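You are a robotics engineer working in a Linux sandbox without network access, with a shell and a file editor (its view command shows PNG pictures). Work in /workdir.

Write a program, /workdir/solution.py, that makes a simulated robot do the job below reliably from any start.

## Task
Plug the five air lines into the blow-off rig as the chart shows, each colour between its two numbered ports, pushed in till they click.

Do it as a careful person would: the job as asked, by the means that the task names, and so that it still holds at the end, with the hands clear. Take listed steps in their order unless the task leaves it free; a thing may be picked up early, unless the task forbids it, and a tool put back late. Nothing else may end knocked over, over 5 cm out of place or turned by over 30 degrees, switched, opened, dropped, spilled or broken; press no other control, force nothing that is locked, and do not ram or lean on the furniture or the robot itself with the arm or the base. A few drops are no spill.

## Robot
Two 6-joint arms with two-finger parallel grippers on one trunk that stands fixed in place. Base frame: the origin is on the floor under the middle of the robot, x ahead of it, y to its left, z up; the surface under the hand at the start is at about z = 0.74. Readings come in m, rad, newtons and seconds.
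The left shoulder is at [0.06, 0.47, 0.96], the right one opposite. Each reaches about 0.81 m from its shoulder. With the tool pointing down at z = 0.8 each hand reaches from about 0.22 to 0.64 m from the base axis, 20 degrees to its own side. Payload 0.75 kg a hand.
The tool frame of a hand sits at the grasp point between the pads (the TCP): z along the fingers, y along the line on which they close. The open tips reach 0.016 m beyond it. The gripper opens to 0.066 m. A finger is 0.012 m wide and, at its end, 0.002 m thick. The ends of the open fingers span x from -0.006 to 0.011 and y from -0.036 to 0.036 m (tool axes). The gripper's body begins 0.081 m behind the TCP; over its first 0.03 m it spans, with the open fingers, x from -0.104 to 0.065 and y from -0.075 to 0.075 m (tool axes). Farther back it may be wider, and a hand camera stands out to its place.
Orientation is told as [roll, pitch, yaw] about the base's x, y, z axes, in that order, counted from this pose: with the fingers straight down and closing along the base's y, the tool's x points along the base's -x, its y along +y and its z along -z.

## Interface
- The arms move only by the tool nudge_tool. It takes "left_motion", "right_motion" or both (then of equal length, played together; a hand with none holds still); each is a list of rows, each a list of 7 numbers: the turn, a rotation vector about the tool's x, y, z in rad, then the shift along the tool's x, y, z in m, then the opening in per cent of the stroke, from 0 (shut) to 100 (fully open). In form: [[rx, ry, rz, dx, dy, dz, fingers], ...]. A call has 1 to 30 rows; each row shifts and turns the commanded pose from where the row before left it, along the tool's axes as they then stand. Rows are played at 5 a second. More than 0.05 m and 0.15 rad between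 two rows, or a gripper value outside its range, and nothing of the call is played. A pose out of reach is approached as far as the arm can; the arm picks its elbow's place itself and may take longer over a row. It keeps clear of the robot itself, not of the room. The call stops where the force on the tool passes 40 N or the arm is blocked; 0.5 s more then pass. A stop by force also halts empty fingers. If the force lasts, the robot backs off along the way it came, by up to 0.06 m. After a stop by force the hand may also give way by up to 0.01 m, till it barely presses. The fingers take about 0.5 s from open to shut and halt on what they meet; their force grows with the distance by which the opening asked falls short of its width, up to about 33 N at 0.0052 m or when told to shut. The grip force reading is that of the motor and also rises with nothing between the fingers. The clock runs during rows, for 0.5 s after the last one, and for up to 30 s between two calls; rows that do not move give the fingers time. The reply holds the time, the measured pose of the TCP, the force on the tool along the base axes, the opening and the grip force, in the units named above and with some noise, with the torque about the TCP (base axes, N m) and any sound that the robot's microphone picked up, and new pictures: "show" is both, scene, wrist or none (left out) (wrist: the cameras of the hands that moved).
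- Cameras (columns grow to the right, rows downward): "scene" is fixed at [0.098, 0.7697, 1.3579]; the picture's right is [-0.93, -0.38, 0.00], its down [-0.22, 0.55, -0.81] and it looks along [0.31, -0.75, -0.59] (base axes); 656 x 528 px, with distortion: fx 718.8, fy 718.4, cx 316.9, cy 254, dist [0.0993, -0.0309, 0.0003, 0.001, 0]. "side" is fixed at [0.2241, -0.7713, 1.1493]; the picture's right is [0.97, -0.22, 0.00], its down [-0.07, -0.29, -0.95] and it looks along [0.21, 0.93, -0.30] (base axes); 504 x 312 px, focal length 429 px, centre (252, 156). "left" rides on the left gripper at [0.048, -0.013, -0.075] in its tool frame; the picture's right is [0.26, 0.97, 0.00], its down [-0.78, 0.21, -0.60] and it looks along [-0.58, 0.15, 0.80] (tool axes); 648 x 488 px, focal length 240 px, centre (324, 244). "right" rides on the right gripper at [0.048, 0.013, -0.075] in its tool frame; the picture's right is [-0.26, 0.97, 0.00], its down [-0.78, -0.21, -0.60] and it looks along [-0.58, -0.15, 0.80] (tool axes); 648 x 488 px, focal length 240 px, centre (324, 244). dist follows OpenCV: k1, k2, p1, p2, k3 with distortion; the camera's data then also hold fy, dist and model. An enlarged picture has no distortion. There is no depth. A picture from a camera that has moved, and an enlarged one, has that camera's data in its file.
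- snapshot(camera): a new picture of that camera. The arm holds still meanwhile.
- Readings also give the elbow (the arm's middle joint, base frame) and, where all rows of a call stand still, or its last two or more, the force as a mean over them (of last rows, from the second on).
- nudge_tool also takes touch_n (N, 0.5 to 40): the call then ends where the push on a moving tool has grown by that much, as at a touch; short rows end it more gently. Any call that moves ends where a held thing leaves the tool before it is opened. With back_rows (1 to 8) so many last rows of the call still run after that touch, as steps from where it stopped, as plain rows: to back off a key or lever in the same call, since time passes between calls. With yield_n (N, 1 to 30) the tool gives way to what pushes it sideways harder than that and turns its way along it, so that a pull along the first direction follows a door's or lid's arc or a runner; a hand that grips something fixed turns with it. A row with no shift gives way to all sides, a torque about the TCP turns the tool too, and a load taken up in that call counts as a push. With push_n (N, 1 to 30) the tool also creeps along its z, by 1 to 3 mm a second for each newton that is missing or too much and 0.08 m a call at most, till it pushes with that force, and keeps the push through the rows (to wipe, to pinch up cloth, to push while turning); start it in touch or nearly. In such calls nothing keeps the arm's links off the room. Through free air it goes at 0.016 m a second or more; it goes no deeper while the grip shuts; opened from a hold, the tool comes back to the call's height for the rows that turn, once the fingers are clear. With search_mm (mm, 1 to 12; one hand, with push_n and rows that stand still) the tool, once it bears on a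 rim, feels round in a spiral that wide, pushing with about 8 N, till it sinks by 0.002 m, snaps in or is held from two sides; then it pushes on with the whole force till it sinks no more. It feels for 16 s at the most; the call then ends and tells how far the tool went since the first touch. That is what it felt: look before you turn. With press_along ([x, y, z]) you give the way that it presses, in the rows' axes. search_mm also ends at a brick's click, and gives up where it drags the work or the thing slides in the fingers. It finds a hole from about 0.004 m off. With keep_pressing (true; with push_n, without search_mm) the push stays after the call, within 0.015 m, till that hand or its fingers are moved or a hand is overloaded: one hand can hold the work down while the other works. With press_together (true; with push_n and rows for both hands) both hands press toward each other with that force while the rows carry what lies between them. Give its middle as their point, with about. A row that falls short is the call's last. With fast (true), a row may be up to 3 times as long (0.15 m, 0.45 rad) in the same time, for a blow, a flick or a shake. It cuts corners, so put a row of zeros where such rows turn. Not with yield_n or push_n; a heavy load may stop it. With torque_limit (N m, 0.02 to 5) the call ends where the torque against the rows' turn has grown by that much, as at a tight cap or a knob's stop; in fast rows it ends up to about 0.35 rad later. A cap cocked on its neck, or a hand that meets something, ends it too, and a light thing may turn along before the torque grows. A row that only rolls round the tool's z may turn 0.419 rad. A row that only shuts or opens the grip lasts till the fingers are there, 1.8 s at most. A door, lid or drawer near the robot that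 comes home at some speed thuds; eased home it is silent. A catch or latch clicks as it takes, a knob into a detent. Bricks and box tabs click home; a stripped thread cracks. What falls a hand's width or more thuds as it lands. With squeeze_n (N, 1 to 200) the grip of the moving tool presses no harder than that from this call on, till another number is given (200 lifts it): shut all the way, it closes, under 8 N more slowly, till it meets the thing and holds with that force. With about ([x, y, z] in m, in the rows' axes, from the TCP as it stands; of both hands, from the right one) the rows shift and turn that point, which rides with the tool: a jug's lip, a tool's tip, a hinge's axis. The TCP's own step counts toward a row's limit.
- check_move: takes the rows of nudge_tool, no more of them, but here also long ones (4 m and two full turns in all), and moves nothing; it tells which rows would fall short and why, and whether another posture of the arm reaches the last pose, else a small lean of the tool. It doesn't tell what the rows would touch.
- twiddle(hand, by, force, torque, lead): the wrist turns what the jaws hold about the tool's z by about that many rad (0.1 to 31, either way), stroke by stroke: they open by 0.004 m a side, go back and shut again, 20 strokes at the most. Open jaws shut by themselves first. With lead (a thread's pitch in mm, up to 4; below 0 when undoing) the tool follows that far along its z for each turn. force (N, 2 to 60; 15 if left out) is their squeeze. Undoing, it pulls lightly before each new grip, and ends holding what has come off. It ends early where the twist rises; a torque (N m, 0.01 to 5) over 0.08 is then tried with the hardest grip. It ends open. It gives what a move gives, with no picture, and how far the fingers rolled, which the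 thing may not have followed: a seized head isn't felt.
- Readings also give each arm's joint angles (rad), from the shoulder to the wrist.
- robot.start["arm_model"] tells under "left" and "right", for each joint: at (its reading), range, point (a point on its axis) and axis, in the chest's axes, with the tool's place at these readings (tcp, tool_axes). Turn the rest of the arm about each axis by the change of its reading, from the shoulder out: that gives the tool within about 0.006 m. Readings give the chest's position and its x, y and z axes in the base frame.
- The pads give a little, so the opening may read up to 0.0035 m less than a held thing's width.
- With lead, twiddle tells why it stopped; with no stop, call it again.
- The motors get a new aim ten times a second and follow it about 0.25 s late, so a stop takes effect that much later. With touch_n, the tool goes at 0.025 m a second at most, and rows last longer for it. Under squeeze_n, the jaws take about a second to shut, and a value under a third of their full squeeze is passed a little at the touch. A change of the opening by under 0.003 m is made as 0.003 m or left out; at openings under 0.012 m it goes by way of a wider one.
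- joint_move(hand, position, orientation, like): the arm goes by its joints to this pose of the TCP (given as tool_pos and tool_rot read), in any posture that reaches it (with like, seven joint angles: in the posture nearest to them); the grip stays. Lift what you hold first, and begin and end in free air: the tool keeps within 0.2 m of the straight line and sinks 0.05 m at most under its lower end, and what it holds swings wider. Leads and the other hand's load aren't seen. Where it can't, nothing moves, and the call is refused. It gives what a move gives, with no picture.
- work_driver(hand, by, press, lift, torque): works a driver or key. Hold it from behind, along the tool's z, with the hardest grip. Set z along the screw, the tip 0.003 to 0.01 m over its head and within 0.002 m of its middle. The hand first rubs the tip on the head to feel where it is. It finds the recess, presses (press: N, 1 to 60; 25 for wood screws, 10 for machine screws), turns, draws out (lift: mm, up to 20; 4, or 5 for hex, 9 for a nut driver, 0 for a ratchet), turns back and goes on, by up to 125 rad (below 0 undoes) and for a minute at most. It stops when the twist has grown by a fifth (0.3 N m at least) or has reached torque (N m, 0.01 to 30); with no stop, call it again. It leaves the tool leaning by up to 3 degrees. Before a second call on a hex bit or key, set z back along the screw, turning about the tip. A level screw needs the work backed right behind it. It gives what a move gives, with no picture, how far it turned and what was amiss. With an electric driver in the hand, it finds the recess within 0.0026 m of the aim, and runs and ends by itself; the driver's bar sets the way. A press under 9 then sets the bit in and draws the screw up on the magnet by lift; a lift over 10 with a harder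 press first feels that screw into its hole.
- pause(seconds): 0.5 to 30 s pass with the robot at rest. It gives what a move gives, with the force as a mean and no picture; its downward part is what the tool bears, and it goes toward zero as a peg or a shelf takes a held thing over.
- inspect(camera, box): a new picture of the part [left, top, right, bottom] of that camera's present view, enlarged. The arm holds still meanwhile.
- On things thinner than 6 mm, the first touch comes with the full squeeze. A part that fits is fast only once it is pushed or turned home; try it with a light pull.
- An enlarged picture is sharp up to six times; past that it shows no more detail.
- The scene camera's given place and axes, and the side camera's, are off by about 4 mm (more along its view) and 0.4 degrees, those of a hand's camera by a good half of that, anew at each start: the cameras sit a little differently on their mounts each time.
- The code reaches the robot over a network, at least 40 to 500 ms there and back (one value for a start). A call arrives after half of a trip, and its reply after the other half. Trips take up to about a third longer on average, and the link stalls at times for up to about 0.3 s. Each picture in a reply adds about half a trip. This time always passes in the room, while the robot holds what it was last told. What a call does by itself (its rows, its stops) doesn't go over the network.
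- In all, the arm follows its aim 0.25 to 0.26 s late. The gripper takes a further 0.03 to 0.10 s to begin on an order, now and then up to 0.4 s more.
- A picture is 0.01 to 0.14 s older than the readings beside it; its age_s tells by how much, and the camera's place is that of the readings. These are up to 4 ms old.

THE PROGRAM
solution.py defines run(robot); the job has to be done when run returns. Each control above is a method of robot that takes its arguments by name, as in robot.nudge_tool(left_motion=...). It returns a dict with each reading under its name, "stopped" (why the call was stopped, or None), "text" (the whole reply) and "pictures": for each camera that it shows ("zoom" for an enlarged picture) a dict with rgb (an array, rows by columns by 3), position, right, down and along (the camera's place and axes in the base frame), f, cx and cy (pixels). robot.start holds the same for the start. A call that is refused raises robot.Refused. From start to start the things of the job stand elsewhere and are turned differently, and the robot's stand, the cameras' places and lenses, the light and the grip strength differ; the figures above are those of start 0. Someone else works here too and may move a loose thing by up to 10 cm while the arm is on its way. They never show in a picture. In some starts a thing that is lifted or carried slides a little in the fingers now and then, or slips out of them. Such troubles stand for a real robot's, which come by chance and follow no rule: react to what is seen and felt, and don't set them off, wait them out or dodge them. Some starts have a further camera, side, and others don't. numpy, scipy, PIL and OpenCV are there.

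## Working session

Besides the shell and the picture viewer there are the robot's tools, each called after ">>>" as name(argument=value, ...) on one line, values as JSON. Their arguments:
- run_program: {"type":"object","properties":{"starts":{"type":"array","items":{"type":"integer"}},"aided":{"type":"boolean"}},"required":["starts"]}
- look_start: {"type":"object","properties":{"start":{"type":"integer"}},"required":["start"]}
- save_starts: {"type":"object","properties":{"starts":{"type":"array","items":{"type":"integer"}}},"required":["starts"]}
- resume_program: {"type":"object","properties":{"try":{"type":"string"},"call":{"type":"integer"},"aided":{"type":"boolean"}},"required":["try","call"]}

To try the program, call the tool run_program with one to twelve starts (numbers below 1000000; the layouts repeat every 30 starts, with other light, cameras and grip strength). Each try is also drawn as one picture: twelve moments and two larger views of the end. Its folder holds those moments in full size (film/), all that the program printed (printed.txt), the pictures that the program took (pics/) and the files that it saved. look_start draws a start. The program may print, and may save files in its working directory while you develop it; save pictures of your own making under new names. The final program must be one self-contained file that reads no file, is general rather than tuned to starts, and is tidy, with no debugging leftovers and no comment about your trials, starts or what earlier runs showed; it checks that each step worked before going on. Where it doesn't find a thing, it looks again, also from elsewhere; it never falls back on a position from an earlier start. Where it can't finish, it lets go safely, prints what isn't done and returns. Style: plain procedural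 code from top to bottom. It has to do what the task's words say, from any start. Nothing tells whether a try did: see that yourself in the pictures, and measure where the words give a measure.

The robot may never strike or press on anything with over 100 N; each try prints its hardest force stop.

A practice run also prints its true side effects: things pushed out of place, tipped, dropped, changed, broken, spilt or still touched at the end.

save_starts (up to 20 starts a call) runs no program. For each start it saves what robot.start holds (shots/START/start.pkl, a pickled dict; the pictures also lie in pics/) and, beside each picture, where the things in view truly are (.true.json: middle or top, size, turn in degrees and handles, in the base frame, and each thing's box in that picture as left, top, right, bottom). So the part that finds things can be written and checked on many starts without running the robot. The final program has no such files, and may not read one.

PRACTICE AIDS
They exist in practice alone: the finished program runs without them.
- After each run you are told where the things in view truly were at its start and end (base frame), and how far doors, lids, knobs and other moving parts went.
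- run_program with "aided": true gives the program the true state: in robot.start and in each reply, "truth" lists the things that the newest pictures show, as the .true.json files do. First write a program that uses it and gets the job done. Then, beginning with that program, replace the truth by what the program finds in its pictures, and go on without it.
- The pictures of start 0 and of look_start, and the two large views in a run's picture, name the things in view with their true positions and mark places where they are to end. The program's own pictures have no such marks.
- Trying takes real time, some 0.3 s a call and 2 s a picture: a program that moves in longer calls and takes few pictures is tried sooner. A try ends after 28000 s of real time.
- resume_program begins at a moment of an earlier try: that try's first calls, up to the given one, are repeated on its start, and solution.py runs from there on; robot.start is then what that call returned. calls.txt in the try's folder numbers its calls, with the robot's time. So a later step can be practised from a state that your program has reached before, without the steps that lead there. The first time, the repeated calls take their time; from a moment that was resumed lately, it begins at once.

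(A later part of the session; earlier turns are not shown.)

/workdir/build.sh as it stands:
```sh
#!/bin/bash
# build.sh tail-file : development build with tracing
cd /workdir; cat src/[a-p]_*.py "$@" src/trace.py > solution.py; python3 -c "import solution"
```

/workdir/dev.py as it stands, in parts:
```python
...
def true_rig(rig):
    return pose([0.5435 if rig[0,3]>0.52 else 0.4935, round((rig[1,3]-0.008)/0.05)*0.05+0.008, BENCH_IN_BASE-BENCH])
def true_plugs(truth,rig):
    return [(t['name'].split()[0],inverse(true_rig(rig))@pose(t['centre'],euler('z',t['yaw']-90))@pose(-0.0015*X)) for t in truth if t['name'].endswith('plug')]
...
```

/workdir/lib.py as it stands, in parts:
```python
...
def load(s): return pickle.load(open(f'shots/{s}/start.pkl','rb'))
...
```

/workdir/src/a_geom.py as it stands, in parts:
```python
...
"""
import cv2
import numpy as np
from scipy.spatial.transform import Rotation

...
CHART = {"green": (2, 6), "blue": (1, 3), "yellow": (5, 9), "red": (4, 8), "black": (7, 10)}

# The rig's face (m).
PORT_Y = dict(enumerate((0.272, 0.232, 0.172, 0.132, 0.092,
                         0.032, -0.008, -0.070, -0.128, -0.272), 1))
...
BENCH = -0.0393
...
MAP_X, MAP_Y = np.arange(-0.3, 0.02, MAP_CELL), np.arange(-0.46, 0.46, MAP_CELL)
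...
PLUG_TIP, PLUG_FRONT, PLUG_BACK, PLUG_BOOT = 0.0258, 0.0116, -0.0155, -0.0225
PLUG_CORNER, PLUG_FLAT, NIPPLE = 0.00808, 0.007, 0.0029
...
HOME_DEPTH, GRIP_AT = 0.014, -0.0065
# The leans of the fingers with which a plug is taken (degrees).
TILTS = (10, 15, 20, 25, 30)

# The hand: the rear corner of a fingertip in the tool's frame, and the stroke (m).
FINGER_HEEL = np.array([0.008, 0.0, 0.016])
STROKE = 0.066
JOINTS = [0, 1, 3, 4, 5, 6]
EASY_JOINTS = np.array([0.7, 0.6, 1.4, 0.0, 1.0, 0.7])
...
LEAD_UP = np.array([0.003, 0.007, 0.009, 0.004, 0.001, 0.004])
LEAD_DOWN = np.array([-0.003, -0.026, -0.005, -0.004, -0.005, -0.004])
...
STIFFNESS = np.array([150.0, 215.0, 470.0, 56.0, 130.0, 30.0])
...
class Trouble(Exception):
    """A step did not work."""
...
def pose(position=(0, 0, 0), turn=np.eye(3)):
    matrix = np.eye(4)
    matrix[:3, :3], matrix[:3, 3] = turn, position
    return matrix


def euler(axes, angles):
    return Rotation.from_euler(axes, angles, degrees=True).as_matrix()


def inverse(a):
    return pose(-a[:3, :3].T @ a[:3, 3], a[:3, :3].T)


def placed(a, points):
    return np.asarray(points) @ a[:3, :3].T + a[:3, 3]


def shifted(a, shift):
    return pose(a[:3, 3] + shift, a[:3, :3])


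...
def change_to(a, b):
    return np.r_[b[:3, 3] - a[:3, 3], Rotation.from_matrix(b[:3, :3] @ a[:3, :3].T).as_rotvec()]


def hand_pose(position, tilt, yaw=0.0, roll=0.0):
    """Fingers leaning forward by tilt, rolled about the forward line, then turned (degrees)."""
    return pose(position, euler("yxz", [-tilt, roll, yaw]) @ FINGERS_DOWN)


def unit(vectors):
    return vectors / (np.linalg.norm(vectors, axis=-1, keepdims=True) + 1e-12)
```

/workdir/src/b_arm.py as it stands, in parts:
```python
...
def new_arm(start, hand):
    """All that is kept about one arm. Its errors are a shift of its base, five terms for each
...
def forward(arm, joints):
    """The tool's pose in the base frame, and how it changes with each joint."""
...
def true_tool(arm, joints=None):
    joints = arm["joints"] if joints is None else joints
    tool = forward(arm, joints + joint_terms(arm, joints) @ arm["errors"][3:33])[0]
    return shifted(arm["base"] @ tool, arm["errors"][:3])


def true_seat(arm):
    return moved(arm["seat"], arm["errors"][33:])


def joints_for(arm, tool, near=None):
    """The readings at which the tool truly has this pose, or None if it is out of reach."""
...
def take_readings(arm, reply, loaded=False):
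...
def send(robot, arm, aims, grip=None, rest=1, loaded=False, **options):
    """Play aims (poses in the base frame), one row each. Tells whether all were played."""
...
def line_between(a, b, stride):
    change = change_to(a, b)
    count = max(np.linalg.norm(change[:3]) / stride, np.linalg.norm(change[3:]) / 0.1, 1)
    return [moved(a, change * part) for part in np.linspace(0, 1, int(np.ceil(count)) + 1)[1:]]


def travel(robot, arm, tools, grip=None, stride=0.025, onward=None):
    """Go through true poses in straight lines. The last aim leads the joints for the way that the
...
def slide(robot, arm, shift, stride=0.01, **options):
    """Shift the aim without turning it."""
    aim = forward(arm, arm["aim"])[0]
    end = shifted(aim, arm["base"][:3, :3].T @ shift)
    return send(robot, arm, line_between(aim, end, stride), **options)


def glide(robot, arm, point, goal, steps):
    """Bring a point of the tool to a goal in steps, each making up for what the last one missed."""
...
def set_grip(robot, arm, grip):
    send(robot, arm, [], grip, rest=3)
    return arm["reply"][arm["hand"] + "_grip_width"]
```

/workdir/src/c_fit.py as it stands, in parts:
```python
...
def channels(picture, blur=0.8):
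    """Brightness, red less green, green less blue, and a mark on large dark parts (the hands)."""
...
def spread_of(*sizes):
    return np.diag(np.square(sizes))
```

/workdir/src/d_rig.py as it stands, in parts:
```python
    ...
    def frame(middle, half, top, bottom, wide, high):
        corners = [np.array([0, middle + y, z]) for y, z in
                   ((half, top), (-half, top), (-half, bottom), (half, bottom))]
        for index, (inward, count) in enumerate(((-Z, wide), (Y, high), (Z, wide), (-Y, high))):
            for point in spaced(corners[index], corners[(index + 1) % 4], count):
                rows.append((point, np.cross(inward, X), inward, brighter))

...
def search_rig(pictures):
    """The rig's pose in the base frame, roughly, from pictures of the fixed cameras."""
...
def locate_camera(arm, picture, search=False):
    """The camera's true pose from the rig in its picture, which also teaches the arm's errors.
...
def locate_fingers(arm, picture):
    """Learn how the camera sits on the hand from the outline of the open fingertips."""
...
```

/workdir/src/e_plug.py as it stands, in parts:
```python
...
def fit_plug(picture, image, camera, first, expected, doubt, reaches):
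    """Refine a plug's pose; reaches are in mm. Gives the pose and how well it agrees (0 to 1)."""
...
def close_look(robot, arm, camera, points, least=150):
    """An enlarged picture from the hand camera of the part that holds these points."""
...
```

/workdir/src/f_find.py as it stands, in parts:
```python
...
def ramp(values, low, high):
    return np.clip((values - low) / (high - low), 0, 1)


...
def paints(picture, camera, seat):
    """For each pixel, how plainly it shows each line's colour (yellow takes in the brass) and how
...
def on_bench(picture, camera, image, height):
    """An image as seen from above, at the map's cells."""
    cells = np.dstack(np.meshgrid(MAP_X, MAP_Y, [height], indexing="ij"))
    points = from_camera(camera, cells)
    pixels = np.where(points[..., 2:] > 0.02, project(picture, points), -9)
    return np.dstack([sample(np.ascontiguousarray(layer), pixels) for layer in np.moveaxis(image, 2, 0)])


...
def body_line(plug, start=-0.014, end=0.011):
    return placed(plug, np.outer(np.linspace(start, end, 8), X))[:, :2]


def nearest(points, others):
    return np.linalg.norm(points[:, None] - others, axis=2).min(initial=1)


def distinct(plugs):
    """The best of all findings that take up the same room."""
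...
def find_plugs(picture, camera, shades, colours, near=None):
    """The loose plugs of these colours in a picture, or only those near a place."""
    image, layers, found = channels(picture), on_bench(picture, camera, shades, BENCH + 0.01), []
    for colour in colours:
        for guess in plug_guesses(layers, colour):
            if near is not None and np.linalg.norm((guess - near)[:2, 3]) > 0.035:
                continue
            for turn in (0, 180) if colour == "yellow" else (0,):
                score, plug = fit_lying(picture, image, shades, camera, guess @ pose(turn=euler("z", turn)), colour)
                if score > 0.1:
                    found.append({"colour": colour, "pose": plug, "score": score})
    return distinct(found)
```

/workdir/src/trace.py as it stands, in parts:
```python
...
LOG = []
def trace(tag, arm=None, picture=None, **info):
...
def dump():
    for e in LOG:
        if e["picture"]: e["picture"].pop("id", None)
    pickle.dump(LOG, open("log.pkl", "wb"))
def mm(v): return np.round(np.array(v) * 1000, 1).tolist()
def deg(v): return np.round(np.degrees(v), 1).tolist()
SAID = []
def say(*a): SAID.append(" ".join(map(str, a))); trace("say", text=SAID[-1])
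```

```bash
cd /workdir; python3 - <<'E'
p='src/a_geom.py'; s=open(p).read()
s=s.replace('''
# The rig's face (m).''','''COLOUR = {port: colour for colour, ports in CHART.items() for port in ports}
MATE = {port: sum(CHART[colour]) - port for port, colour in COLOUR.items()}

# The rig's face (m).''')
s=s.replace('''# The leans of the fingers with which a plug is taken (degrees).
TILTS = (10, 15, 20, 25, 30)
''','''# The leans of the fingers with which a plug goes into a port (degrees).
TILTS = (15, 20, 25, 30)
''')
s=s.replace('''# The hand: the rear corner of a fingertip in the tool's frame, and the stroke (m).
FINGER_HEEL = np.array([0.008, 0.0, 0.016])
STROKE = 0.066
''','''# The hand: the rear corner of a fingertip in the tool's frame (m), and the opening that just
# takes a plug (per cent).
FINGER_HEEL = np.array([0.008, 0.0, 0.016])
AJAR = 33
''')
open(p,'w').write(s)
p='src/f_find.py'; s=open(p).read()
s=s.replace('''                if score > 0.1:''','''                if score > 0.15 and body_line(plug, PLUG_BOOT, PLUG_TIP)[:, 0].max() < 0.007:''')
open(p,'w').write(s)
E
cat > src/g_reach.py <<'E'


# ---------------------------------------------------------------- what each arm can reach

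def heading(plug):
    return np.degrees(np.arctan2(plug[1, 0], plug[0, 0]))


def lying(x, y, yaw):
    return pose([x, y, BENCH + PLUG_FLAT], euler("z", yaw))


def in_port(port, depth=HOME_DEPTH, roll=0.0):
    return pose([depth - PLUG_TIP, PORT_Y[port], 0], euler("x", roll))


def grasp_pose(plug, tilt, skew=0.0, at=GRIP_AT):
    """The tool's pose with the fingertips on the bench on both sides of a plug."""
    tool = hand_pose([0, 0, 0], tilt, heading(plug) + skew)
    heel = np.r_[placed(plug, X * at)[:2], BENCH + 0.0003]
    return shifted(tool, heel - placed(tool, FINGER_HEEL))


def usual_hold(tilt):
    """A plug's pose in the hand that has taken it with this tilt."""
    return inverse(grasp_pose(lying(0, 0, 0), tilt)) @ lying(0, 0, 0)


def carrying_pose(held, plug):
    """The tool's pose that gives a held plug this place and axis; the plug's roll is the hand's."""
    axis = held[:3, 0]
    across = unit(Y - axis * axis[1])
    return plug @ inverse(pose(held[:3, 3], np.array([axis, across, np.cross(axis, across)]).T))


def hand_outline():
    """Points on the edges of the hand with the fingers ajar, in the tool's frame."""
    edges = (((-0.003, 0.012, 0.016), (-0.029, 0.011, -0.047)),
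             ((-0.003, 0.013, 0.016), (-0.029, 0.038, -0.047)),
             ((0.008, 0.013, 0.016), (0.028, 0.038, -0.047)),
             ((-0.022, 0.075, -0.078), (0.022, 0.075, -0.078)),
             ((-0.035, 0.075, -0.098), (-0.102, 0.02, -0.103)),
             ((0.045, 0.035, -0.076), (0.066, 0.035, -0.097)))
    half = np.concatenate([np.linspace(a, b, 12) for a, b in edges])
    return np.r_[half, half * [1, -1, 1]]


HAND_OUTLINE = hand_outline()


def room(tool, done):
    """How far the hand is from the rig, its gauge and the plugs in their ports."""
    x, y, z = placed(tool, HAND_OUTLINE).T
    gaps = [np.maximum(-x, z - 0.055), np.max([0.008 - x, 0.22 - y, z - 0.09], 0)]
    gaps += [np.linalg.norm([np.minimum(x + 0.027, 0), y - PORT_Y[port], z], axis=0) - PLUG_CORNER
             for port in done]
    return np.min(gaps)


def strain(arm, tool):
    """How awkward a pose is: near the shoulder's stop, or with the elbow or the wrist straight."""
    joints = joints_for(arm, tool, EASY_JOINTS)
    if joints is None or joints[1] > arm["range"][1, 1] - 0.035 or joints[4] < 0.2:
        return np.inf
    return 3 * max(1.2 - joints[2], 0) + 4 * max(0.5 - joints[4], 0)


def grasp_strain(arm, tool, done):
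    gap = room(tool, done)
    return np.inf if gap < 0.002 else 0.3 * strain(arm, tool) + 100 * max(0.007 - gap, 0)


def best_roll(arm, held, port):
    """The strain and the hand's roll with which an arm best puts a held plug into a port."""
    return min((strain(arm, carrying_pose(held, in_port(port, roll=roll))) + (roll / 55) ** 2, roll)
               for roll in -arm["side"] * np.array([0, 12, 22, 32]))


def port_strains(arm):
    """For each tilt and port, the strain of plugging in."""
    return {(tilt, port): best_roll(arm, usual_hold(tilt), port)[0] + (tilt / 20 - 1.1) ** 2
            for tilt in TILTS for port in PORT_Y}


def direct_way(arms, plug, port, done):
    """The least strain, arm and tilt with which one hand takes a plug to a port."""
    best = (np.inf, None, None)
    for arm in arms:
        for tilt in TILTS:
            cost = arm["strains"][tilt, port]
            if cost < best[0]:
                cost += grasp_strain(arm, grasp_pose(plug, tilt), done)
            if cost < best[0]:
                best = (cost, arm, tilt)
    return best


# ---------------------------------------------------------------- what to do next

def hose_from(port, other_y, finished):
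    """Where the hose from a port will lie, with the line's other end at other_y."""
    parts = np.linspace(0, 1, 24)
    depth = 0.185 - 0.15 * abs(other_y - PORT_Y[port]) if finished else 0.19
    bend = np.interp(parts, (0, 0.1, 0.35, 0.65, 0.9, 1), (0, 0.01, 0.1, 0.25, 0.365, 0.5))
    return np.c_[-0.036 - depth * parts, PORT_Y[port] + (other_y - PORT_Y[port]) * bend]


def covered(plug, hose):
    return ramp(-nearest(body_line(plug, -0.018, 0.022), hose), -0.03, -0.01)


def shut_in(plug, port):
    """How much a plug in this port would keep the fingers from a lying plug (0 to 1)."""
    grip = placed(plug, X * GRIP_AT)
    return ramp(grip[0], -0.065, -0.05) * ramp(-abs(grip[1] - PORT_Y[port]), -0.05, -0.035)


def share_out(plugs, done):
    """Which loose plug goes to which port: of a line's two, the left one to the left port."""
    shares = {}
    for colour, ports in CHART.items():
        ports = [port for port in ports if port not in done]
        poses = [plug["pose"] for plug in plugs if plug["colour"] == colour][:len(ports)]
        if len(poses) < len(ports) and poses:
            ports = [min(ports, key=lambda port: abs(PORT_Y[port] - poses[0][1, 3]))]
        shares.update(zip(ports, sorted(poses, key=lambda plug: -placed(plug, -0.03 * X)[1])))
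    return shares


def order_costs(shares, done):
    """For each port, the trouble still to come if it is filled next and the rest in the best order.
    Hoses should not come to lie over loose plugs, and a line's first move should spread its ends,
    or else it shoves the other end about."""
    def other_y(port):
        return shares[MATE[port]][1, 3] if MATE[port] in shares else PORT_Y[MATE[port]]

    harm = {(port, filled, finished): 3 * shut_in(plug, filled) + (filled != MATE[port]) * covered(
        plug, hose_from(filled, PORT_Y[MATE[filled]] if finished else other_y(filled), finished))
        for port, plug in shares.items() for filled in shares for finished in (False, True)}
    shove = {port: 1.5 * ramp((plug[1, 3] - PORT_Y[port]) * np.sign(MATE[port] - port), -0.02, 0.02)
             for port, plug in shares.items()}

    @functools.lru_cache(None)
    def costs(filled):
        ready = filled | done
        return {port: sum(harm[port, other, MATE[other] in ready] + 0.02 * (MATE[other] not in ready)
                          for other in filled) + (MATE[port] not in ready) * shove[port]
                + min(costs(filled | {port}).values(), default=0)
                for port in shares if port not in filled}

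    return costs(frozenset())


def way_to_lay(arms, shares, port, done, clutter, coming=None):
    """The best way to lay a plug on a free spot from which one hand takes it to its port, also once
    the port called coming is filled: (cost, arm, tilt, skew, spot)."""
    plug, filled = shares[port], done | {coming} - {None}
    others = [body_line(other, -0.03, PLUG_TIP) for key, other in shares.items() if key != port]
    others += [cells for colour, cells in clutter.items() if colour != COLOUR[port]]
    if coming:
        others.append(hose_from(coming, PORT_Y[MATE[coming]], MATE[coming] in done))
    things = cKDTree(np.concatenate(others + [[[1, 1]]]))
    anchor = shares.get(MATE[port], in_port(MATE[port]))[:2, 3]
    spots = []
    for x, y, yaw in np.mgrid[-0.19:-0.06:0.02, -0.32:0.33:0.016, -20:21:20].reshape(3, -1).T:
        spot = lying(x, y, yaw)
        gap = things.query(body_line(spot, -0.02, 0.022))[0].min()
        closing = (y - plug[1, 3]) * np.sign(port - MATE[port])
        if np.linalg.norm(anchor - [x, y]) < 0.33:
            spots.append((50 * max(0.03 - gap, 0) + 3 * np.linalg.norm((spot - plug)[:2, 3])
                          + 8 * max(closing, 0) + abs(yaw) / 100, x, y, yaw))
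    grasps = [(grasp_strain(arm, grasp_pose(plug, tilt, skew), done) + abs(skew) / 25
               + (tilt / 20 - 1) ** 2, arm, tilt, skew)
              for arm in arms for tilt in (10, 20, 30, 40) for skew in (0, -22, 22)]
    grasps = sorted((grasp for grasp in grasps if np.isfinite(grasp[0])), key=lambda grasp: grasp[0])
    best = (np.inf, None, None, None, None)
    for cost, x, y, yaw in sorted(spots):
        if not grasps or cost + grasps[0][0] > best[0]:
            break
        spot = lying(x, y, yaw)
        near = [arm for arm in arms if arm["side"] * (y - arm["base"][1, 3]) > -0.12]
        cost += direct_way(near, spot, port, filled)[0]
        for first, arm, tilt, skew in grasps:
            if cost + first < best[0] and any(arm is other for other in near):
                total = cost + first + grasp_strain(arm, grasp_pose(spot, tilt), done)
                best = (total, arm, tilt, skew, spot) if total < best[0] else best
    return best


def next_move(arms, shares, done, clutter, mishaps):
    """The port whose plug is moved next, with the arm, tilt and skew that take it and the spot to
    lay it on (None: straight into the port). None if no plug can be taken."""
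    costs = order_costs(shares, done)
    for port in sorted(shares, key=lambda port: costs[port] + 0.7 * mishaps[port]):
        cost, arm, tilt = direct_way(arms, shares[port], port, done)
        move = (port, arm, tilt, 0, None)
        if cost > 0.7 + min(arm["strains"][tilt, port] for arm in arms for tilt in TILTS):
            way = way_to_lay(arms, shares, port, done, clutter)
            if way[0] + 0.3 < cost:
                return (port, *way[1:])
        if not np.isfinite(cost):
            continue
        for other, plug in shares.items():
            if other != port and shut_in(plug, port) > 0.4 and mishaps[other] < 2:
                way = way_to_lay(arms, shares, other, done, clutter, port)
                if np.isfinite(way[0]):
                    return (other, *way[1:])
        return move
    return None
E
cat > src/h_hand.py <<'E'


# ---------------------------------------------------------------- looking about

def snapshot(robot, arm):
    return robot.snapshot(camera=arm["hand"])["pictures"][arm["hand"]]


def across(arm, distance):
    """The y that lies so far to the arm's side of the robot's middle."""
    return arm["base"][1, 3] + arm["side"] * distance


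def fly(robot, arm, tool):
    """Go to a pose with the hand empty and open: up and back, across, and down."""
    here = true_tool(arm)
    way = [tool]
    if np.linalg.norm((here - tool)[:2, 3]) > 0.03:
        way = [shifted(end, [min(-0.04 - end[0, 3], 0), 0, max(0.05 - end[2, 3], 0)])
               for end in (here, tool)] + way
    if not travel(robot, arm, way, 100, 0.04):
        raise Trouble("the %s hand was stopped on its way" % arm["hand"])


def lookout(arm, distance=0.3, x=-0.155, z=0.2):
    return hand_pose([x, across(arm, distance), z], 10, -10 * arm["side"])


def calibrate(robot, arm):
    """Learn an arm's errors by looking at the rig from several poses."""
    views = ((-0.12, 0.10, 0.05, 33, 0, -8), (-0.08, 0.03, 0.04, 25, -10, -15),
             (-0.12, 0.16, 0.06, 15, 20, 0), (-0.08, 0.24, 0.04, 22, -15, 0))
    seen, fingers = 0, False
    for x, y, z, tilt, yaw, roll in views * 2:
        view = hand_pose([x, across(arm, y), z], tilt, arm["side"] * yaw, arm["side"] * roll)
        travel(robot, arm, [view], 100, 0.04)
        picture = snapshot(robot, arm)
        fingers = fingers or locate_fingers(arm, picture)
        seen += locate_camera(arm, picture, search=seen < 2)[1]
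        if seen == len(views):
            return
    raise Trouble("the %s hand does not see the rig" % arm["hand"])


def survey(robot, arms, done):
    """Look over the bench, from more places while a plug is missing. The first arm may be anywhere,
    the second is at its lookout, where both end. Gives each open port's plug and each colour's
    cells on the map."""
    first, second = arms
    colours = [colour for colour, ports in CHART.items() if not done.issuperset(ports)]
    rounds = (((first, 0.06, -0.155, 0.2), (first, 0.3, -0.155, 0.2), (second, 0.3, -0.155, 0.2)),
              ((second, 0.06, -0.13, 0.11), (second, 0.2, -0.13, 0.11)),
              ((first, 0.06, -0.13, 0.11), (first, 0.2, -0.13, 0.11)),
              ((second, 0.06, -0.25, 0.2), (second, 0.36, -0.2, 0.2)),
              ((first, 0.06, -0.25, 0.2), (first, 0.36, -0.2, 0.2)))
    plugs, painted = [], np.zeros((len(MAP_X), len(MAP_Y), len(CHART) + 1), bool)
    for views in rounds:
        for arm, *place in views:
            go_to(robot, arm, lookout(arm, *place))
            picture = snapshot(robot, arm)
            camera = locate_camera(arm, picture)[0]
            shades = paints(picture, camera, true_seat(arm))
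            found = find_plugs(picture, camera, shades, colours)
            trace("survey", arm, picture, camera=camera, found=found, truth=TRUTH[-1])
            plugs = distinct(plugs + found)
            painted |= on_bench(picture, camera, shades, BENCH + 0.004) > 0.6
        go_to(robot, arm, lookout(arm))
        if all(sum(plug["colour"] == colour and plug["score"] > 0.36 for plug in plugs)
               >= len(set(CHART[colour]) - done) for colour in colours):
            break
        say("look again", [(p["colour"], round(p["score"], 2)) for p in plugs])
    cells = np.dstack(np.meshgrid(MAP_X, MAP_Y, indexing="ij"))
    return share_out(plugs, done), {colour: cells[painted[..., index]] for index, colour in enumerate(CHART)}


def go_to(robot, arm, tool):
    if np.linalg.norm((true_tool(arm) - tool)[:3, 3]) > 0.02:
        fly(robot, arm, tool)


# ---------------------------------------------------------------- handling one plug

def plug_box(plug):
    return placed(plug, [[x, y, z] for x in (-0.028, 0.03) for y in (-0.012, 0.012) for z in (-0.01, 0.01)])


def port_box(port):
    return np.array([[0, PORT_Y[port] + y, z] for y in (-0.03, 0.03) for z in (-0.04, 0.035)])


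def look_at_held(robot, arm, held, port=None):
    """Measure how the plug sits in the hand and, before a port, where the hand is."""
    points = plug_box(true_tool(arm) @ held)
    if port:
        points = np.r_[points, port_box(port)]
    picture = close_look(robot, arm, true_tool(arm) @ true_seat(arm), points)
    if port:
        locate_camera(arm, picture)
    image, doubt = channels(picture), spread_of(0.004, 0.001, 0.004, 0.02, 0.15, 0.2)
    fits = []
    for slip in (0, 0.003, -0.003, 0.006, -0.006):
        fits.append(fit_plug(picture, image, true_seat(arm), held @ pose(X * slip), held, doubt,
                             (2.5, 2, 1.5, 1, 0.7, 0.5, 0.4)))
        if fits[-1][1] > 0.58:
            break
    new, score = max(fits, key=lambda fit: fit[1])
    trace("held", arm, picture, camera=true_seat(arm), plug=new, score=score, before=held, port=port, truth=TRUTH[-1])
    say(" held", round(score, 2), mm(change_to(held, new)[:3]), deg(change_to(held, new)[3:]), [(int(e["count"]), round(float(e["share"]), 2), mm(e["change"][:3])) for e in LOG[-2:-1] if e["tag"] == "rig"], "tip", mm(placed(true_tool(arm) @ new, X * PLUG_TIP) - [0, PORT_Y.get(port, 0), 0]), deg((true_tool(arm) @ new)[1:3, 0]))
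    if score < 0.3:
        raise Trouble("the plug sits badly in the hand")
    return new


def behind(tool, back, up):
    """A pose drawn back along the hand's forward line and raised."""
    return shifted(tool, back * np.cross(Z, tool[:3, 1]) + up * Z)


def lower(robot, arm, tool):
    """Bring the fingertips down to where this pose has them."""
    goal = placed(tool, FINGER_HEEL)
    for steps in (3, 1, 1):
        glide(robot, arm, FINGER_HEEL, goal, steps)
        if np.linalg.norm(placed(true_tool(arm), FINGER_HEEL) - goal) < 0.002:
            break


def pick(robot, arm, colour, plug, tilt, skew):
    """Take a lying plug by its coloured hexagon. The fingers come shut and open just over it, which
    parts the hoses that lie there, and they draw it back before they lift it. Gives its pose in
    the hand."""
    fly(robot, arm, behind(grasp_pose(plug, tilt, skew), 0.03, 0.055))
    picture = snapshot(robot, arm)
    camera = locate_camera(arm, picture)[0]
    found = find_plugs(picture, camera, paints(picture, camera, true_seat(arm)), [colour], plug)
    trace("lying", arm, picture, camera=camera, found=found, colour=colour, before=plug, truth=TRUTH[-1])
    found = [one for one in found if np.linalg.norm((one["pose"] - plug)[:2, 3]) < 0.015
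             and one["pose"][:3, 0] @ plug[:3, 0] > 0.9]
    if not found:
        raise Trouble("the plug is not where it was seen")
    say(" lying", round(found[0]["score"], 2), mm(change_to(plug, found[0]["pose"])[:3]), deg(change_to(plug, found[0]["pose"])[3:]))
    plug = found[0]["pose"]
    grasp = grasp_pose(plug, tilt, skew)
    set_grip(robot, arm, 8)
    travel(robot, arm, [behind(grasp, 0.012, 0.028), behind(grasp, 0, 0.02)], stride=0.015, onward=-Z)
    glide(robot, arm, FINGER_HEEL, placed(grasp, FINGER_HEEL) + 0.0175 * Z, 1)
    say(" over", mm(change_to(grasp, true_tool(arm))[:3]))
    set_grip(robot, arm, AJAR + abs(skew) / 4)
    lower(robot, arm, grasp)
    say(" at grasp", mm(change_to(grasp, true_tool(arm))[:3]), deg(change_to(grasp, true_tool(arm))[3:]), arm["reply"][arm["hand"] + "_wrist_force"])
    held = inverse(true_tool(arm)) @ lying(*plug[:2, 3], heading(plug) + skew) if skew else inverse(true_tool(arm)) @ plug
    held[1, 3] = 0
    width = set_grip(robot, arm, 0)
    say(" width", width, arm["reply"][arm["hand"] + "_grip_force"])
    if not 0.0105 < width < 0.0175:
        trace("missed", arm, snapshot(robot, arm))
        raise Trouble("the fingers missed the plug")
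    back = shifted(behind(true_tool(arm), 0.025, 0.008), X * min(-0.05 - plug[0, 3], 0))
    if not travel(robot, arm, [back, shifted(back, 0.05 * Z)]):
        raise Trouble("the plug slipped while it was lifted")
    return look_at_held(robot, arm, held)


def ease_off(robot, arm):
    """Take the load off the joints."""
    easy = arm["joints"] + (LEAD_UP + LEAD_DOWN) / 2
    send(robot, arm, line_between(forward(arm, arm["aim"])[0], forward(arm, easy)[0], 0.015))


def let_go(robot, arm):
    """Open the fingers a little and draw them out along their length."""
    ease_off(robot, arm)
    set_grip(robot, arm, AJAR + 5)
    tool = true_tool(arm)
    travel(robot, arm, [shifted(tool, -0.02 * tool[:3, 2]), shifted(tool, 0.03 * Z - 0.03 * tool[:3, 2])])


def lay_down(robot, arm, held, spot):
    tool = carrying_pose(held, spot)
    tool = shifted(tool, Z * max(BENCH + 0.001 - placed(tool, FINGER_HEEL)[2], 0.001))
    if not travel(robot, arm, [shifted(tool, 0.055 * Z), shifted(tool, 0.015 * Z)]):
        raise Trouble("the plug slipped while it was carried")
    lower(robot, arm, tool)
    let_go(robot, arm)


def tip_offset(arm, held, port):
    """Where the plug's tip is from the middle of the port's mouth."""
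    return placed(true_tool(arm) @ held, X * PLUG_TIP) - [0, PORT_Y[port], 0]


def line_up(robot, arm, held, port):
    """Bring the tip just before the port, looking on the way. Gives the plug's pose in the hand."""
    cost, roll = best_roll(arm, held, port)
    if not np.isfinite(cost):
        raise Trouble("the port is out of reach as the plug sits")
    way = [shifted(carrying_pose(held, in_port(port, -0.05, roll)), 0.025 * Z),
           carrying_pose(held, in_port(port, -0.022, roll))]
    if not travel(robot, arm, way, onward=X):
        raise Trouble("the plug slipped while it was carried")
    say(" roll", roll, round(cost, 2), np.round(arm["joints"], 2).tolist())
    for depth, steps in ((-0.01, 2), (-0.003, 2)):
        held = look_at_held(robot, arm, held, port)
        if not glide(robot, arm, placed(held, X * PLUG_TIP), np.array([depth, PORT_Y[port], 0]), steps):
            raise Trouble("the plug slipped before the port")
    return look_at_held(robot, arm, held, port)


def nudge(robot, arm, shift, force):
    """Change the aim by what the soft joints need for a shift and a force along the rig's axes."""
    turn, rates = arm["base"][:3, :3].T, forward(arm, arm["joints"])[1]
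    change = np.linalg.solve(rates, np.r_[turn @ shift, 0, 0, 0]) + rates[:3].T @ turn @ force / STIFFNESS
    way = line_between(forward(arm, arm["aim"])[0], forward(arm, arm["aim"] + change)[0], 0.04)
    return send(robot, arm, way, rest=2, loaded=True)


def push_home(robot, arm, held, port):
    """Push the plug straight in, a little harder each time. Tells whether it clicked."""
    show(arm, held, port, "start")
    for depth in (0.001, 0.004):
        miss = X * depth - tip_offset(arm, held, port)
        slide(robot, arm, miss * [1, 0.7, 0.7], loaded=True, rest=2)
        show(arm, held, port, "in")
    friction, push = np.array(arm["reply"][arm["hand"] + "_wrist_force"]), 0
    while push < 34:
        # Where the joints' friction would end a slow push by the force stop, the rest comes at once.
        step = 2.5 if np.linalg.norm(friction - (push + 8) * X) < 37 else max(22 - push, 2.5)
        aside = tip_offset(arm, held, port) * [0, 1, 1]
        moving = nudge(robot, arm, min(0.0003 * step, 0.003) * X - 0.7 * aside, step * X - 800 * aside)
        push += step
        show(arm, held, port, push)
        if "snap" in arm["reply"]["text"]:
            return True
        depth = tip_offset(arm, held, port)[0]
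        if not moving or depth > HOME_DEPTH + 0.004 or push >= 10 and depth < 0.004:
            break
    return False


def draw_out(robot, arm, held, port):
    """Draw a plug that has not clicked straight back out of its port."""
    ease_off(robot, arm)
    for _ in range(10):
        offset = tip_offset(arm, held, port)
        show(arm, held, port, "out")
        if offset[0] < -0.008:
            break
        nudge(robot, arm, -0.004 * X - 0.7 * offset * [0, 1, 1], -1.5 * X)
    ease_off(robot, arm)


def plug_in(robot, arm, held, port):
    for _ in range(2):
        held = line_up(robot, arm, held, port)
        if push_home(robot, arm, held, port):
            return let_go(robot, arm)
        say("NOCLICK", port)
        draw_out(robot, arm, held, port)
        held = look_at_held(robot, arm, held, port)
    raise Trouble("the plug did not click")


def empty_hand(robot, arm):
    """After a mishap, put down on the bench whatever the hand still holds, and rise."""
    tool = true_tool(arm)
    if arm["grip"] == 0 and arm["reply"][arm["hand"] + "_grip_width"] > 0.002:
        height = placed(tool, FINGER_HEEL)[2] - BENCH
        if height > 0.02:
            back = shifted(tool, X * min(-0.1 - tool[0, 3], 0))
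            travel(robot, arm, [back, shifted(back, Z * (0.01 - height))])
    let_go(robot, arm)
E
cat > src/m_main.py <<'E'


# ---------------------------------------------------------------- the job

def get_ready(robot):
    """Find the rig, learn both arms' errors and leave them at their lookouts."""
    start = robot.start
    arms = [new_arm(start, hand) for hand in ("left", "right")]
    rig, score = search_rig([start["pictures"][name] for name in ("scene", "side") if name in start["pictures"]])
    say(rig[:3, 3], score)
    trace("base", rig=rig)
    for arm in arms:
        arm["base"] = inverse(rig)
        take_readings(arm, start)
        arm["aim"] = arm["joints"]
    for arm in arms:
        fly(robot, arm, lookout(arm))
    for arm in arms:
        calibrate(robot, arm)
        fly(robot, arm, lookout(arm))
        arm["strains"] = port_strains(arm)
    return arms


def plug_all(robot, arms, done):
    mishaps = dict.fromkeys(PORT_Y, 0)
    for turn in range(30):
        if len(done) == len(PORT_Y):
            break
        shares, clutter = survey(robot, arms, done)
        move = next_move(arms, shares, done, clutter, mishaps)
        if move is None:
            say("TROUBLE no move", {k: mm(p[:2, 3]) + [int(heading(p))] for k, p in shares.items()})
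            break
        port, arm, tilt, skew, spot = move
        arms.sort(key=lambda other: other is not arm)
        say("==", turn, COLOUR[port], port, arm["hand"], tilt, skew, mm(shares[port][:2, 3]), int(heading(shares[port])), "relay to %s" % (mm(spot[:2, 3]) + [int(heading(spot))]) if spot is not None else "", "t", arm["reply"]["time"], "call", CALLS[0])
        trace("turn", arms=copy.deepcopy([{k: v for k, v in a.items() if k not in ("lens", "reply")} for a in arms]), shares=shares, done=set(done), clutter=clutter, mishaps=dict(mishaps), call=CALLS[0], move=(port, arm["hand"], tilt, skew, spot))
        try:
            held = pick(robot, arm, COLOUR[port], shares[port], tilt, skew)
            if spot is None:
                plug_in(robot, arm, held, port)
                done.add(port)
            else:
                lay_down(robot, arm, held, spot)
        except Trouble as trouble:
            say("TROUBLE", turn, port, trouble)
            mishaps[port] += 1
            empty_hand(robot, arm)
            if mishaps[port] > 3:
                break
    fly(robot, arms[0], lookout(arms[0]))


def job(robot):
    done = set()
    arms = get_ready(robot)
    plug_all(robot, arms, done)
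    say("END", sorted(set(PORT_Y) - done), "t", arms[0]["reply"]["time"])
E
cat >> src/trace.py <<'E'
import copy
TRUTH, CALLS = [None], [0]
def show(arm, held, port, tag):
    r, h = arm["reply"], arm["hand"]
    say("  ", tag, mm(tip_offset(arm, held, port)), deg((true_tool(arm) @ held)[1:3, 0]), r.get(h + "_mean force") or r[h + "_wrist_force"], r[h + "_moment"], mm(arm["aim"] - arm["joints"]), (r["stopped"] or "")[:70], [l for l in r["text"].split("\n") if l.startswith("heard")])
class Watch:
    def __init__(self, robot): self.robot = robot; self.start = robot.start; self.Refused = robot.Refused
    def __getattr__(self, name):
        def call(**k):
            r = getattr(self.robot, name)(**k); CALLS[0] += 1
            if r.get("truth"): TRUTH[0] = [t for t in r["truth"] if t["name"].endswith("plug")]
            if r.get("stopped"): say("  STOP", name, r["stopped"][:150])
            return r
        return call
def run(robot):
    try: job(Watch(robot))
    finally:
        dump()
        open("say.txt", "w").write("\n".join(SAID))
        print("; ".join(l[:70] for l in SAID if l.startswith(("TROUBLE", "NOCLICK", "END"))))
E
sed -i 's/^import cv2$/import functools\n\nimport cv2/; s/^from scipy.spatial.transform import Rotation/from scipy.spatial import cKDTree\nfrom scipy.spatial.transform import Rotation/' src/a_geom.py
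./build.sh
cat > t29.py <<'E'
from dev import *
lay=pickle.load(open('layouts.pkl','rb'))
st=pickle.load(open('shots/0/start.pkl','rb'))
print(behind(hand_pose([0,0,0],20),0.03,0)[:3,3])
for s in range(0,30,3):
    rig=true_rig(lay[s][0]); arms=[new_arm(st,h) for h in ('left','right')]
    t0=time.time()
    for a in arms: a['base']=inverse(rig); a['strains']=port_strains(a)
    plugs=[dict(colour=c,pose=p,score=1) for c,p in true_plugs([t for t in lay[s][1] if 'air plug' in t['name']],rig)]
    done=set(); shares=share_out(plugs,done); out=[]
    for k in range(20):
        if not shares: break
        m=next_move(arms,shares,done,{},dict.fromkeys(PORT_Y,0))
        if m is None: out.append('NONE'); break
        port,arm,tilt,skew,spot=m
        if spot is None: done.add(port); del shares[port]; out.append(f'{port}{arm["hand"][0]}{tilt}')
        else: out.append(f'[{port}{arm["hand"][0]}{tilt}/{skew} {np.round(shares[port][:2,3]*100).astype(int).tolist()}>{np.round(spot[:2,3]*100).astype(int).tolist()}]'); shares[port]=spot
    print(s,round(time.time()-t0),' '.join(out))
E
OMP_NUM_THREADS=1 python3 t29.py
```

```text
[-0.03  0.    0.  ]
0 6 6l20 2l15 1l15 3l20 [4r20/0 [-12, -8]>[-15, -6]] 4l25 8r25 5l20 9r25 [7r20/0 [-12, -18]>[-17, -8]] 7l30 10r20
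3 2 6l20 2l20 1l20 3l20 5l25 [4r20/0 [-12, -9]>[-19, -2]] 4l20 9r25 8r25 7r20 10r20
6 4 1l20 [5r20/0 [-5, 2]>[-15, 3]] 6l30 2l20 3l25 5l30 [4r20/0 [-8, -8]>[-17, 3]] 4l25 8r20 9r25 7r20 10r20
9 4 6l20 2l20 1l20 3l20 [5r20/0 [-9, 1]>[-15, 3]] 5l30 [4r20/0 [-12, -10]>[-17, 3]] 9r20 4l25 8r20 7r20 10r20
12 2 5l25 6l20 2l20 1l15 3l20 [4r20/0 [-7, -10]>[-13, -2]] 4l20 8r25 9r25 7r20 10r20
15 5 1l15 3l15 4l25 8l30 5l25 6l15 2l15 9l20 [7r20/0 [-3, -26]>[-15, -11]] 7l25 10r20
18 3 3l25 5r20 [6l20/0 [-12, 21]>[-17, 13]] 6r25 2l15 1l20 4r30 9r20 8r20 7r20 10r15
21 3 6l20 2l20 1l20 3l20 5l25 [4r20/0 [-12, -9]>[-19, -2]] 4l20 9r25 8r20 7r25 10r20
24 3 6l30 2l20 1l20 3l25 5l30 [4r20/0 [-12, -9]>[-17, 3]] 9r20 4l25 8r15 7r30 10r20
27 2 6l20 2l20 1l20 3l20 [4r20/0 [-14, -5]>[-17, -2]] 4l25 5l25 9r25 8r25 7r20 10r20
```

```bash
cd /workdir; sed -i 's/np.mgrid\[-0.19:-0.06:0.02/np.mgrid[-0.17:-0.06:0.02/' src/g_reach.py; ./build.sh
```

```text
(no output)
```

>>> run_program(starts=[0,6,15,18], aided=true)

```text
start 0: the program ran to its end; ended at 1905 s after 1203 calls; force stops 23, the hardest at 40 N; side effects: none; picture: runs/014_start0/film.png
truly, at the start (base frame, m): green air line middle [0.302, 0.312, 0.743]; green air plug middle [0.425, 0.311, 0.747], turned 78.0 degrees; green air plug middle [0.415, 0.264, 0.747], turned 78.0 degrees; blue air line middle [0.321, 0.208, 0.743]; blue air plug middle [0.444, 0.201, 0.747], turned 76.0 degrees; blue air plug middle [0.432, 0.155, 0.747], turned 76.0 degrees; yellow air line middle [0.342, 0.015, 0.743]; yellow air plug middle [0.428, 0.103, 0.747], turned 129.0 degrees; yellow air plug middle [0.453, 0.063, 0.747], turned 125.0 degrees; red air line middle [0.348, -0.113, 0.743]; red air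 plug middle [0.429, -0.02, 0.747], turned 124.0 degrees; red air plug middle [0.459, -0.059, 0.747], turned 127.0 degrees; black air line middle [0.305, -0.088, 0.745]; black air plug middle [0.422, -0.127, 0.747], turned 61.0 degrees; black air plug middle [0.398, -0.169, 0.747], turned 59.0 degrees; bored steel block middle [0.342, -0.335, 0.758], turned -87.0 degrees
truly, at the end (base frame, m): green air line middle [0.389, 0.227, 0.752]; green air plug middle [0.531, 0.29, 0.78], turned 90.0 degrees; green air plug middle [0.446, 0.084, 0.748], turned 50.0 degrees; blue air line middle [0.392, 0.322, 0.751]; blue air plug middle [0.531, 0.33, 0.78], turned 90.0 degrees; blue air plug middle [0.467, 0.223, 0.747], turned 60.0 degrees; yellow air line middle [0.427, 0.044, 0.757]; yellow air plug middle [0.531, 0.15, 0.78], turned 90.0 degrees; yellow air plug middle [0.531, -0.07, 0.78], turned 90.0 degrees; red air line middle [0.422, 0.09, 0.759]; red air plug middle [0.531, 0.19, 0.78], turned 90.0 degrees; red air plug middle [0.531, -0.012, 0.78], turned 89.0 degrees; black air line middle [0.434, -0.083, 0.762]; black air plug middle [0.531, 0.05, 0.78], turned 89.0 degrees; black air plug middle [0.531, -0.214, 0.78], turned 90.0 degrees; bored steel block middle [0.342, -0.335, 0.758], turned -87.0 degrees
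NOCLICK 6; NOCLICK 6; TROUBLE 0 6 the plug did not click; NOCLICK 2; NOCLICK 2; TROUBLE 1 2 the plug did not click; NOCLICK 10; NOCLICK 3; NOCLICK 3; TROUBLE 4 3 the plug did not click; TROUBLE 5 4 the plug sits badly in the hand; NOCLICK 6; NOCLICK 6; TROUBLE 7 6 the plug did not click; NOCLICK 3; NOCLICK 3; TROUBLE 8 3 the plug did not click; NOCLICK 6; NOCLICK 6; TROUBLE 9 6 the plug did not click; NOCLICK 3; NOCLICK 3; TROUBLE 11 3 the plug did not click; NOCLICK 4; NOCLICK 4; TROUBLE 13 4 the plug did not click; NOCLICK 9; NOCLICK 7; NOCLICK 7; TROUBLE 18 7 the plug sits badly in the hand; NOCLICK 4; NOCLICK 6; NOCLICK 6; TROUBLE 21 6 the plug did not click; END [3, 6] t 1904.9

start 6: the program ran to its end; ended at 2324 s after 1567 calls; force stops 32, the hardest at 47 N; side effects: none; picture: runs/014_start6/film.png
truly, at the start (base frame, m): green air line middle [0.393, 0.127, 0.743]; green air plug middle [0.504, 0.181, 0.747], turned 105.0 degrees; green air plug middle [0.516, 0.135, 0.747], turned 105.0 degrees; blue air line middle [0.379, 0.067, 0.743]; blue air plug middle [0.501, 0.083, 0.747], turned 87.0 degrees; blue air plug middle [0.498, 0.035, 0.747], turned 86.0 degrees; yellow air line middle [0.394, -0.083, 0.743]; yellow air plug middle [0.499, -0.019, 0.747], turned 110.0 degrees; yellow air plug middle [0.516, -0.064, 0.747], turned 110.0 degrees; red air line middle [0.351, -0.179, 0.743]; red air plug middle [0.461, -0.123, 0.747], turned 107.0 degrees; red air plug middle [0.474, -0.169, 0.747], turned 103.0 degrees; black air line middle [0.329, -0.242, 0.744]; black air plug middle [0.448, -0.272, 0.747], turned 65.0 degrees; black air plug middle [0.428, -0.316, 0.747], turned 64.0 degrees; bored steel block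 middle [0.342, -0.435, 0.758], turned -87.0 degrees
truly, at the end (base frame, m): green air line middle [0.476, 0.127, 0.758]; green air plug middle [0.541, 0.294, 0.747], turned 151.0 degrees; green air plug middle [0.531, -0.009, 0.78], turned 89.0 degrees; blue air line middle [0.452, 0.111, 0.762]; blue air plug middle [0.53, 0.23, 0.78], turned 91.0 degrees; blue air plug middle [0.52, 0.033, 0.75], turned 85.0 degrees; yellow air line middle [0.425, -0.063, 0.759]; yellow air plug middle [0.531, 0.05, 0.78], turned 90.0 degrees; yellow air plug middle [0.531, -0.17, 0.78], turned 90.0 degrees; red air line middle [0.423, -0.016, 0.757]; red air plug middle [0.531, 0.09, 0.78], turned 90.0 degrees; red air plug middle [0.531, -0.112, 0.78], turned 90.0 degrees; black air line middle [0.395, -0.211, 0.753]; black air plug middle [0.442, -0.045, 0.748], turned 129.0 degrees; black air plug middle [0.531, -0.314, 0.78], turned 90.0 degrees; bored steel block middle [0.342, -0.435, 0.758], turned -87.0 degrees
NOCLICK 6; NOCLICK 6; TROUBLE 3 6 the plug did not click; NOCLICK 3; NOCLICK 3; TROUBLE 4 3 the plug did not click; NOCLICK 4; NOCLICK 4; TROUBLE 8 4 the plug did not click; NOCLICK 8; NOCLICK 8; TROUBLE 9 8 the plug did not click; NOCLICK 7; NOCLICK 7; TROUBLE 11 7 the plug did not click; NOCLICK 10; NOCLICK 10; TROUBLE 12 10 the plug did not click; NOCLICK 10; NOCLICK 10; TROUBLE 14 10 the plug did not click; NOCLICK 7; NOCLICK 7; TROUBLE 15 7 the plug did not click; NOCLICK 6; NOCLICK 6; TROUBLE 16 6 the plug did not click; TROUBLE 17 2 the fingers missed the plug; NOCLICK 3; NOCLICK 3; TROUBLE 18 3 the plug did not click; NOCLICK 4; NOCLICK 4; TROUBLE 19 4 the plug did not click; NOCLICK 10; NOCLICK 10; TROUBLE 20 10 the plug did not click; NOCLICK 3; TROUBLE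 21 3 the plug sits badly in the hand; NOCLICK 4; NOCLICK 10; NOCLICK 7; NOCLICK 7; TROUBLE 25 7 the plug did not click; NOCLICK 7; NOCLICK 7; TROUBLE 26 7 the plug did not click; END [2, 3, 7] t 2323.7

start 15: the program ran to its end; ended at 1096 s after 726 calls; force stops 8, the hardest at 40 N; side effects: none; picture: runs/014_start15/film.png
truly, at the start (base frame, m): green air line middle [0.364, 0.32, 0.743]; green air plug middle [0.487, 0.338, 0.747], turned 88.0 degrees; green air plug middle [0.482, 0.29, 0.747], turned 85.0 degrees; blue air line middle [0.309, 0.234, 0.743]; blue air plug middle [0.436, 0.236, 0.747], turned 81.0 degrees; blue air plug middle [0.419, 0.189, 0.747], turned 78.0 degrees; yellow air line middle [0.395, 0.191, 0.745]; yellow air plug middle [0.507, 0.142, 0.747], turned 55.0 degrees; yellow air plug middle [0.481, 0.101, 0.747], turned 55.0 degrees; red air line middle [0.387, 0.021, 0.743]; red air plug middle [0.508, 0.046, 0.747], turned 90.0 degrees; red air plug middle [0.508, -0.002, 0.747], turned 90.0 degrees; black air line middle [0.397, -0.173, 0.743]; black air plug middle [0.517, -0.147, 0.747], turned 91.0 degrees; black air plug middle [0.519, -0.195, 0.747], turned 91.0 degrees; bored steel block middle [0.342, -0.285, 0.758], turned -87.0 degrees
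truly, at the end (base frame, m): green air line middle [0.424, 0.243, 0.765]; green air plug middle [0.531, 0.34, 0.78], turned 90.0 degrees; green air plug middle [0.531, 0.14, 0.78], turned 90.0 degrees; blue air line middle [0.433, 0.28, 0.762]; blue air plug middle [0.531, 0.38, 0.78], turned 91.0 degrees; blue air plug middle [0.531, 0.28, 0.78], turned 90.0 degrees; yellow air line middle [0.437, 0.123, 0.763]; yellow air plug middle [0.531, 0.2, 0.78], turned 90.0 degrees; yellow air plug middle [0.531, -0.019, 0.78], turned 88.0 degrees; red air line middle [0.422, 0.138, 0.76]; red air plug middle [0.53, 0.24, 0.78], turned 90.0 degrees; red air plug middle [0.531, 0.038, 0.78], turned 89.0 degrees; black air line middle [0.434, -0.032, 0.762]; black air plug middle [0.531, 0.1, 0.78], turned 90.0 degrees; black air plug middle [0.531, -0.164, 0.78], turned 90.0 degrees; bored steel block middle [0.342, -0.285, 0.758], turned -87.0 degrees
NOCLICK 9; NOCLICK 9; TROUBLE 7 9 the plug did not click; NOCLICK 7; NOCLICK 7; TROUBLE 11 7 the plug did not click; NOCLICK 9; NOCLICK 9; TROUBLE 13 9 the plug did not click; NOCLICK 9; END [] t 1095.6

start 18: the program ran to its end; ended at 1588 s after 1096 calls; force stops 8, the hardest at 40 N; side effects: none; picture: runs/014_start18/film.png
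truly, at the start (base frame, m): green air line middle [0.275, 0.185, 0.743]; green air plug middle [0.396, 0.158, 0.747], turned 66.0 degrees; green air plug middle [0.376, 0.114, 0.747], turned 66.0 degrees; blue air line middle [0.283, 0.034, 0.743]; blue air plug middle [0.413, 0.035, 0.747], turned 85.0 degrees; blue air plug middle [0.392, -0.003, 0.747], turned 85.0 degrees; yellow air line middle [0.321, -0.052, 0.743]; yellow air plug middle [0.442, -0.077, 0.747], turned 66.0 degrees; yellow air plug middle [0.422, -0.12, 0.747], turned 65.0 degrees; red air line middle [0.273, -0.15, 0.743]; red air plug middle [0.388, -0.195, 0.747], turned 58.0 degrees; red air plug middle [0.363, -0.236, 0.747], turned 58.0 degrees; black air line middle [0.3, -0.287, 0.743]; black air plug middle [0.423, -0.292, 0.747], turned 77.0 degrees; black air plug middle [0.412, -0.338, 0.747], turned 77.0 degrees; bored steel block middle [0.382, -0.495, 0.758], turned -174.0 degrees
truly, at the end (base frame, m): green air line middle [0.356, 0.015, 0.751]; green air plug middle [0.449, 0.136, 0.747], turned 121.0 degrees; green air plug middle [0.481, -0.06, 0.78], turned 90.0 degrees; blue air line middle [0.344, 0.076, 0.753]; blue air plug middle [0.409, 0.184, 0.747], turned 129.0 degrees; blue air plug middle [0.481, 0.08, 0.78], turned 90.0 degrees; yellow air line middle [0.383, -0.11, 0.761]; yellow air plug middle [0.48, -0.001, 0.78], turned 92.0 degrees; yellow air plug middle [0.481, -0.22, 0.78], turned 90.0 degrees; red air line middle [0.372, -0.06, 0.762]; red air plug middle [0.481, 0.04, 0.78], turned 90.0 degrees; red air plug middle [0.481, -0.162, 0.78], turned 90.0 degrees; black air line middle [0.349, -0.192, 0.753]; black air plug middle [0.481,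 -0.1, 0.78], turned 90.0 degrees; black air plug middle [0.4, -0.358, 0.747], turned 37.0 degrees; bored steel block middle [0.292, -0.485, 0.758], turned -87.0 degrees
NOCLICK 6; TROUBLE 0 6 the plug sits badly in the hand; NOCLICK 2; TROUBLE 1 2 the plug sits badly in the hand; NOCLICK 10; NOCLICK 10; TROUBLE 2 10 the plug did not click; NOCLICK 1; NOCLICK 1; TROUBLE 3 1 the plug did not click; NOCLICK 3; TROUBLE 4 3 the plug sits badly in the hand; NOCLICK 4; NOCLICK 4; TROUBLE 6 4 the plug did not click; NOCLICK 8; TROUBLE 9 8 the plug sits badly in the hand; TROUBLE 10 6 the plug sits badly in the hand; TROUBLE 11 10 the plug sits badly in the hand; NOCLICK 4; NOCLICK 4; TROUBLE 13 4 the plug sits badly in the hand; TROUBLE 15 2 the plug sits badly in the hand; TROUBLE 16 2 the plug sits badly in the hand; NOCLICK 4; NOCLICK 10; NOCLICK 10; TROUBLE 18 10 the plug did not click; NOCLICK 1; NOCLICK 1; TROUBLE 20 1 the plug did not click; NOCLICK 2; TROUBLE 21 2 the plug sits badly in the hand; END [1, 2, 10] t 1587.5
```

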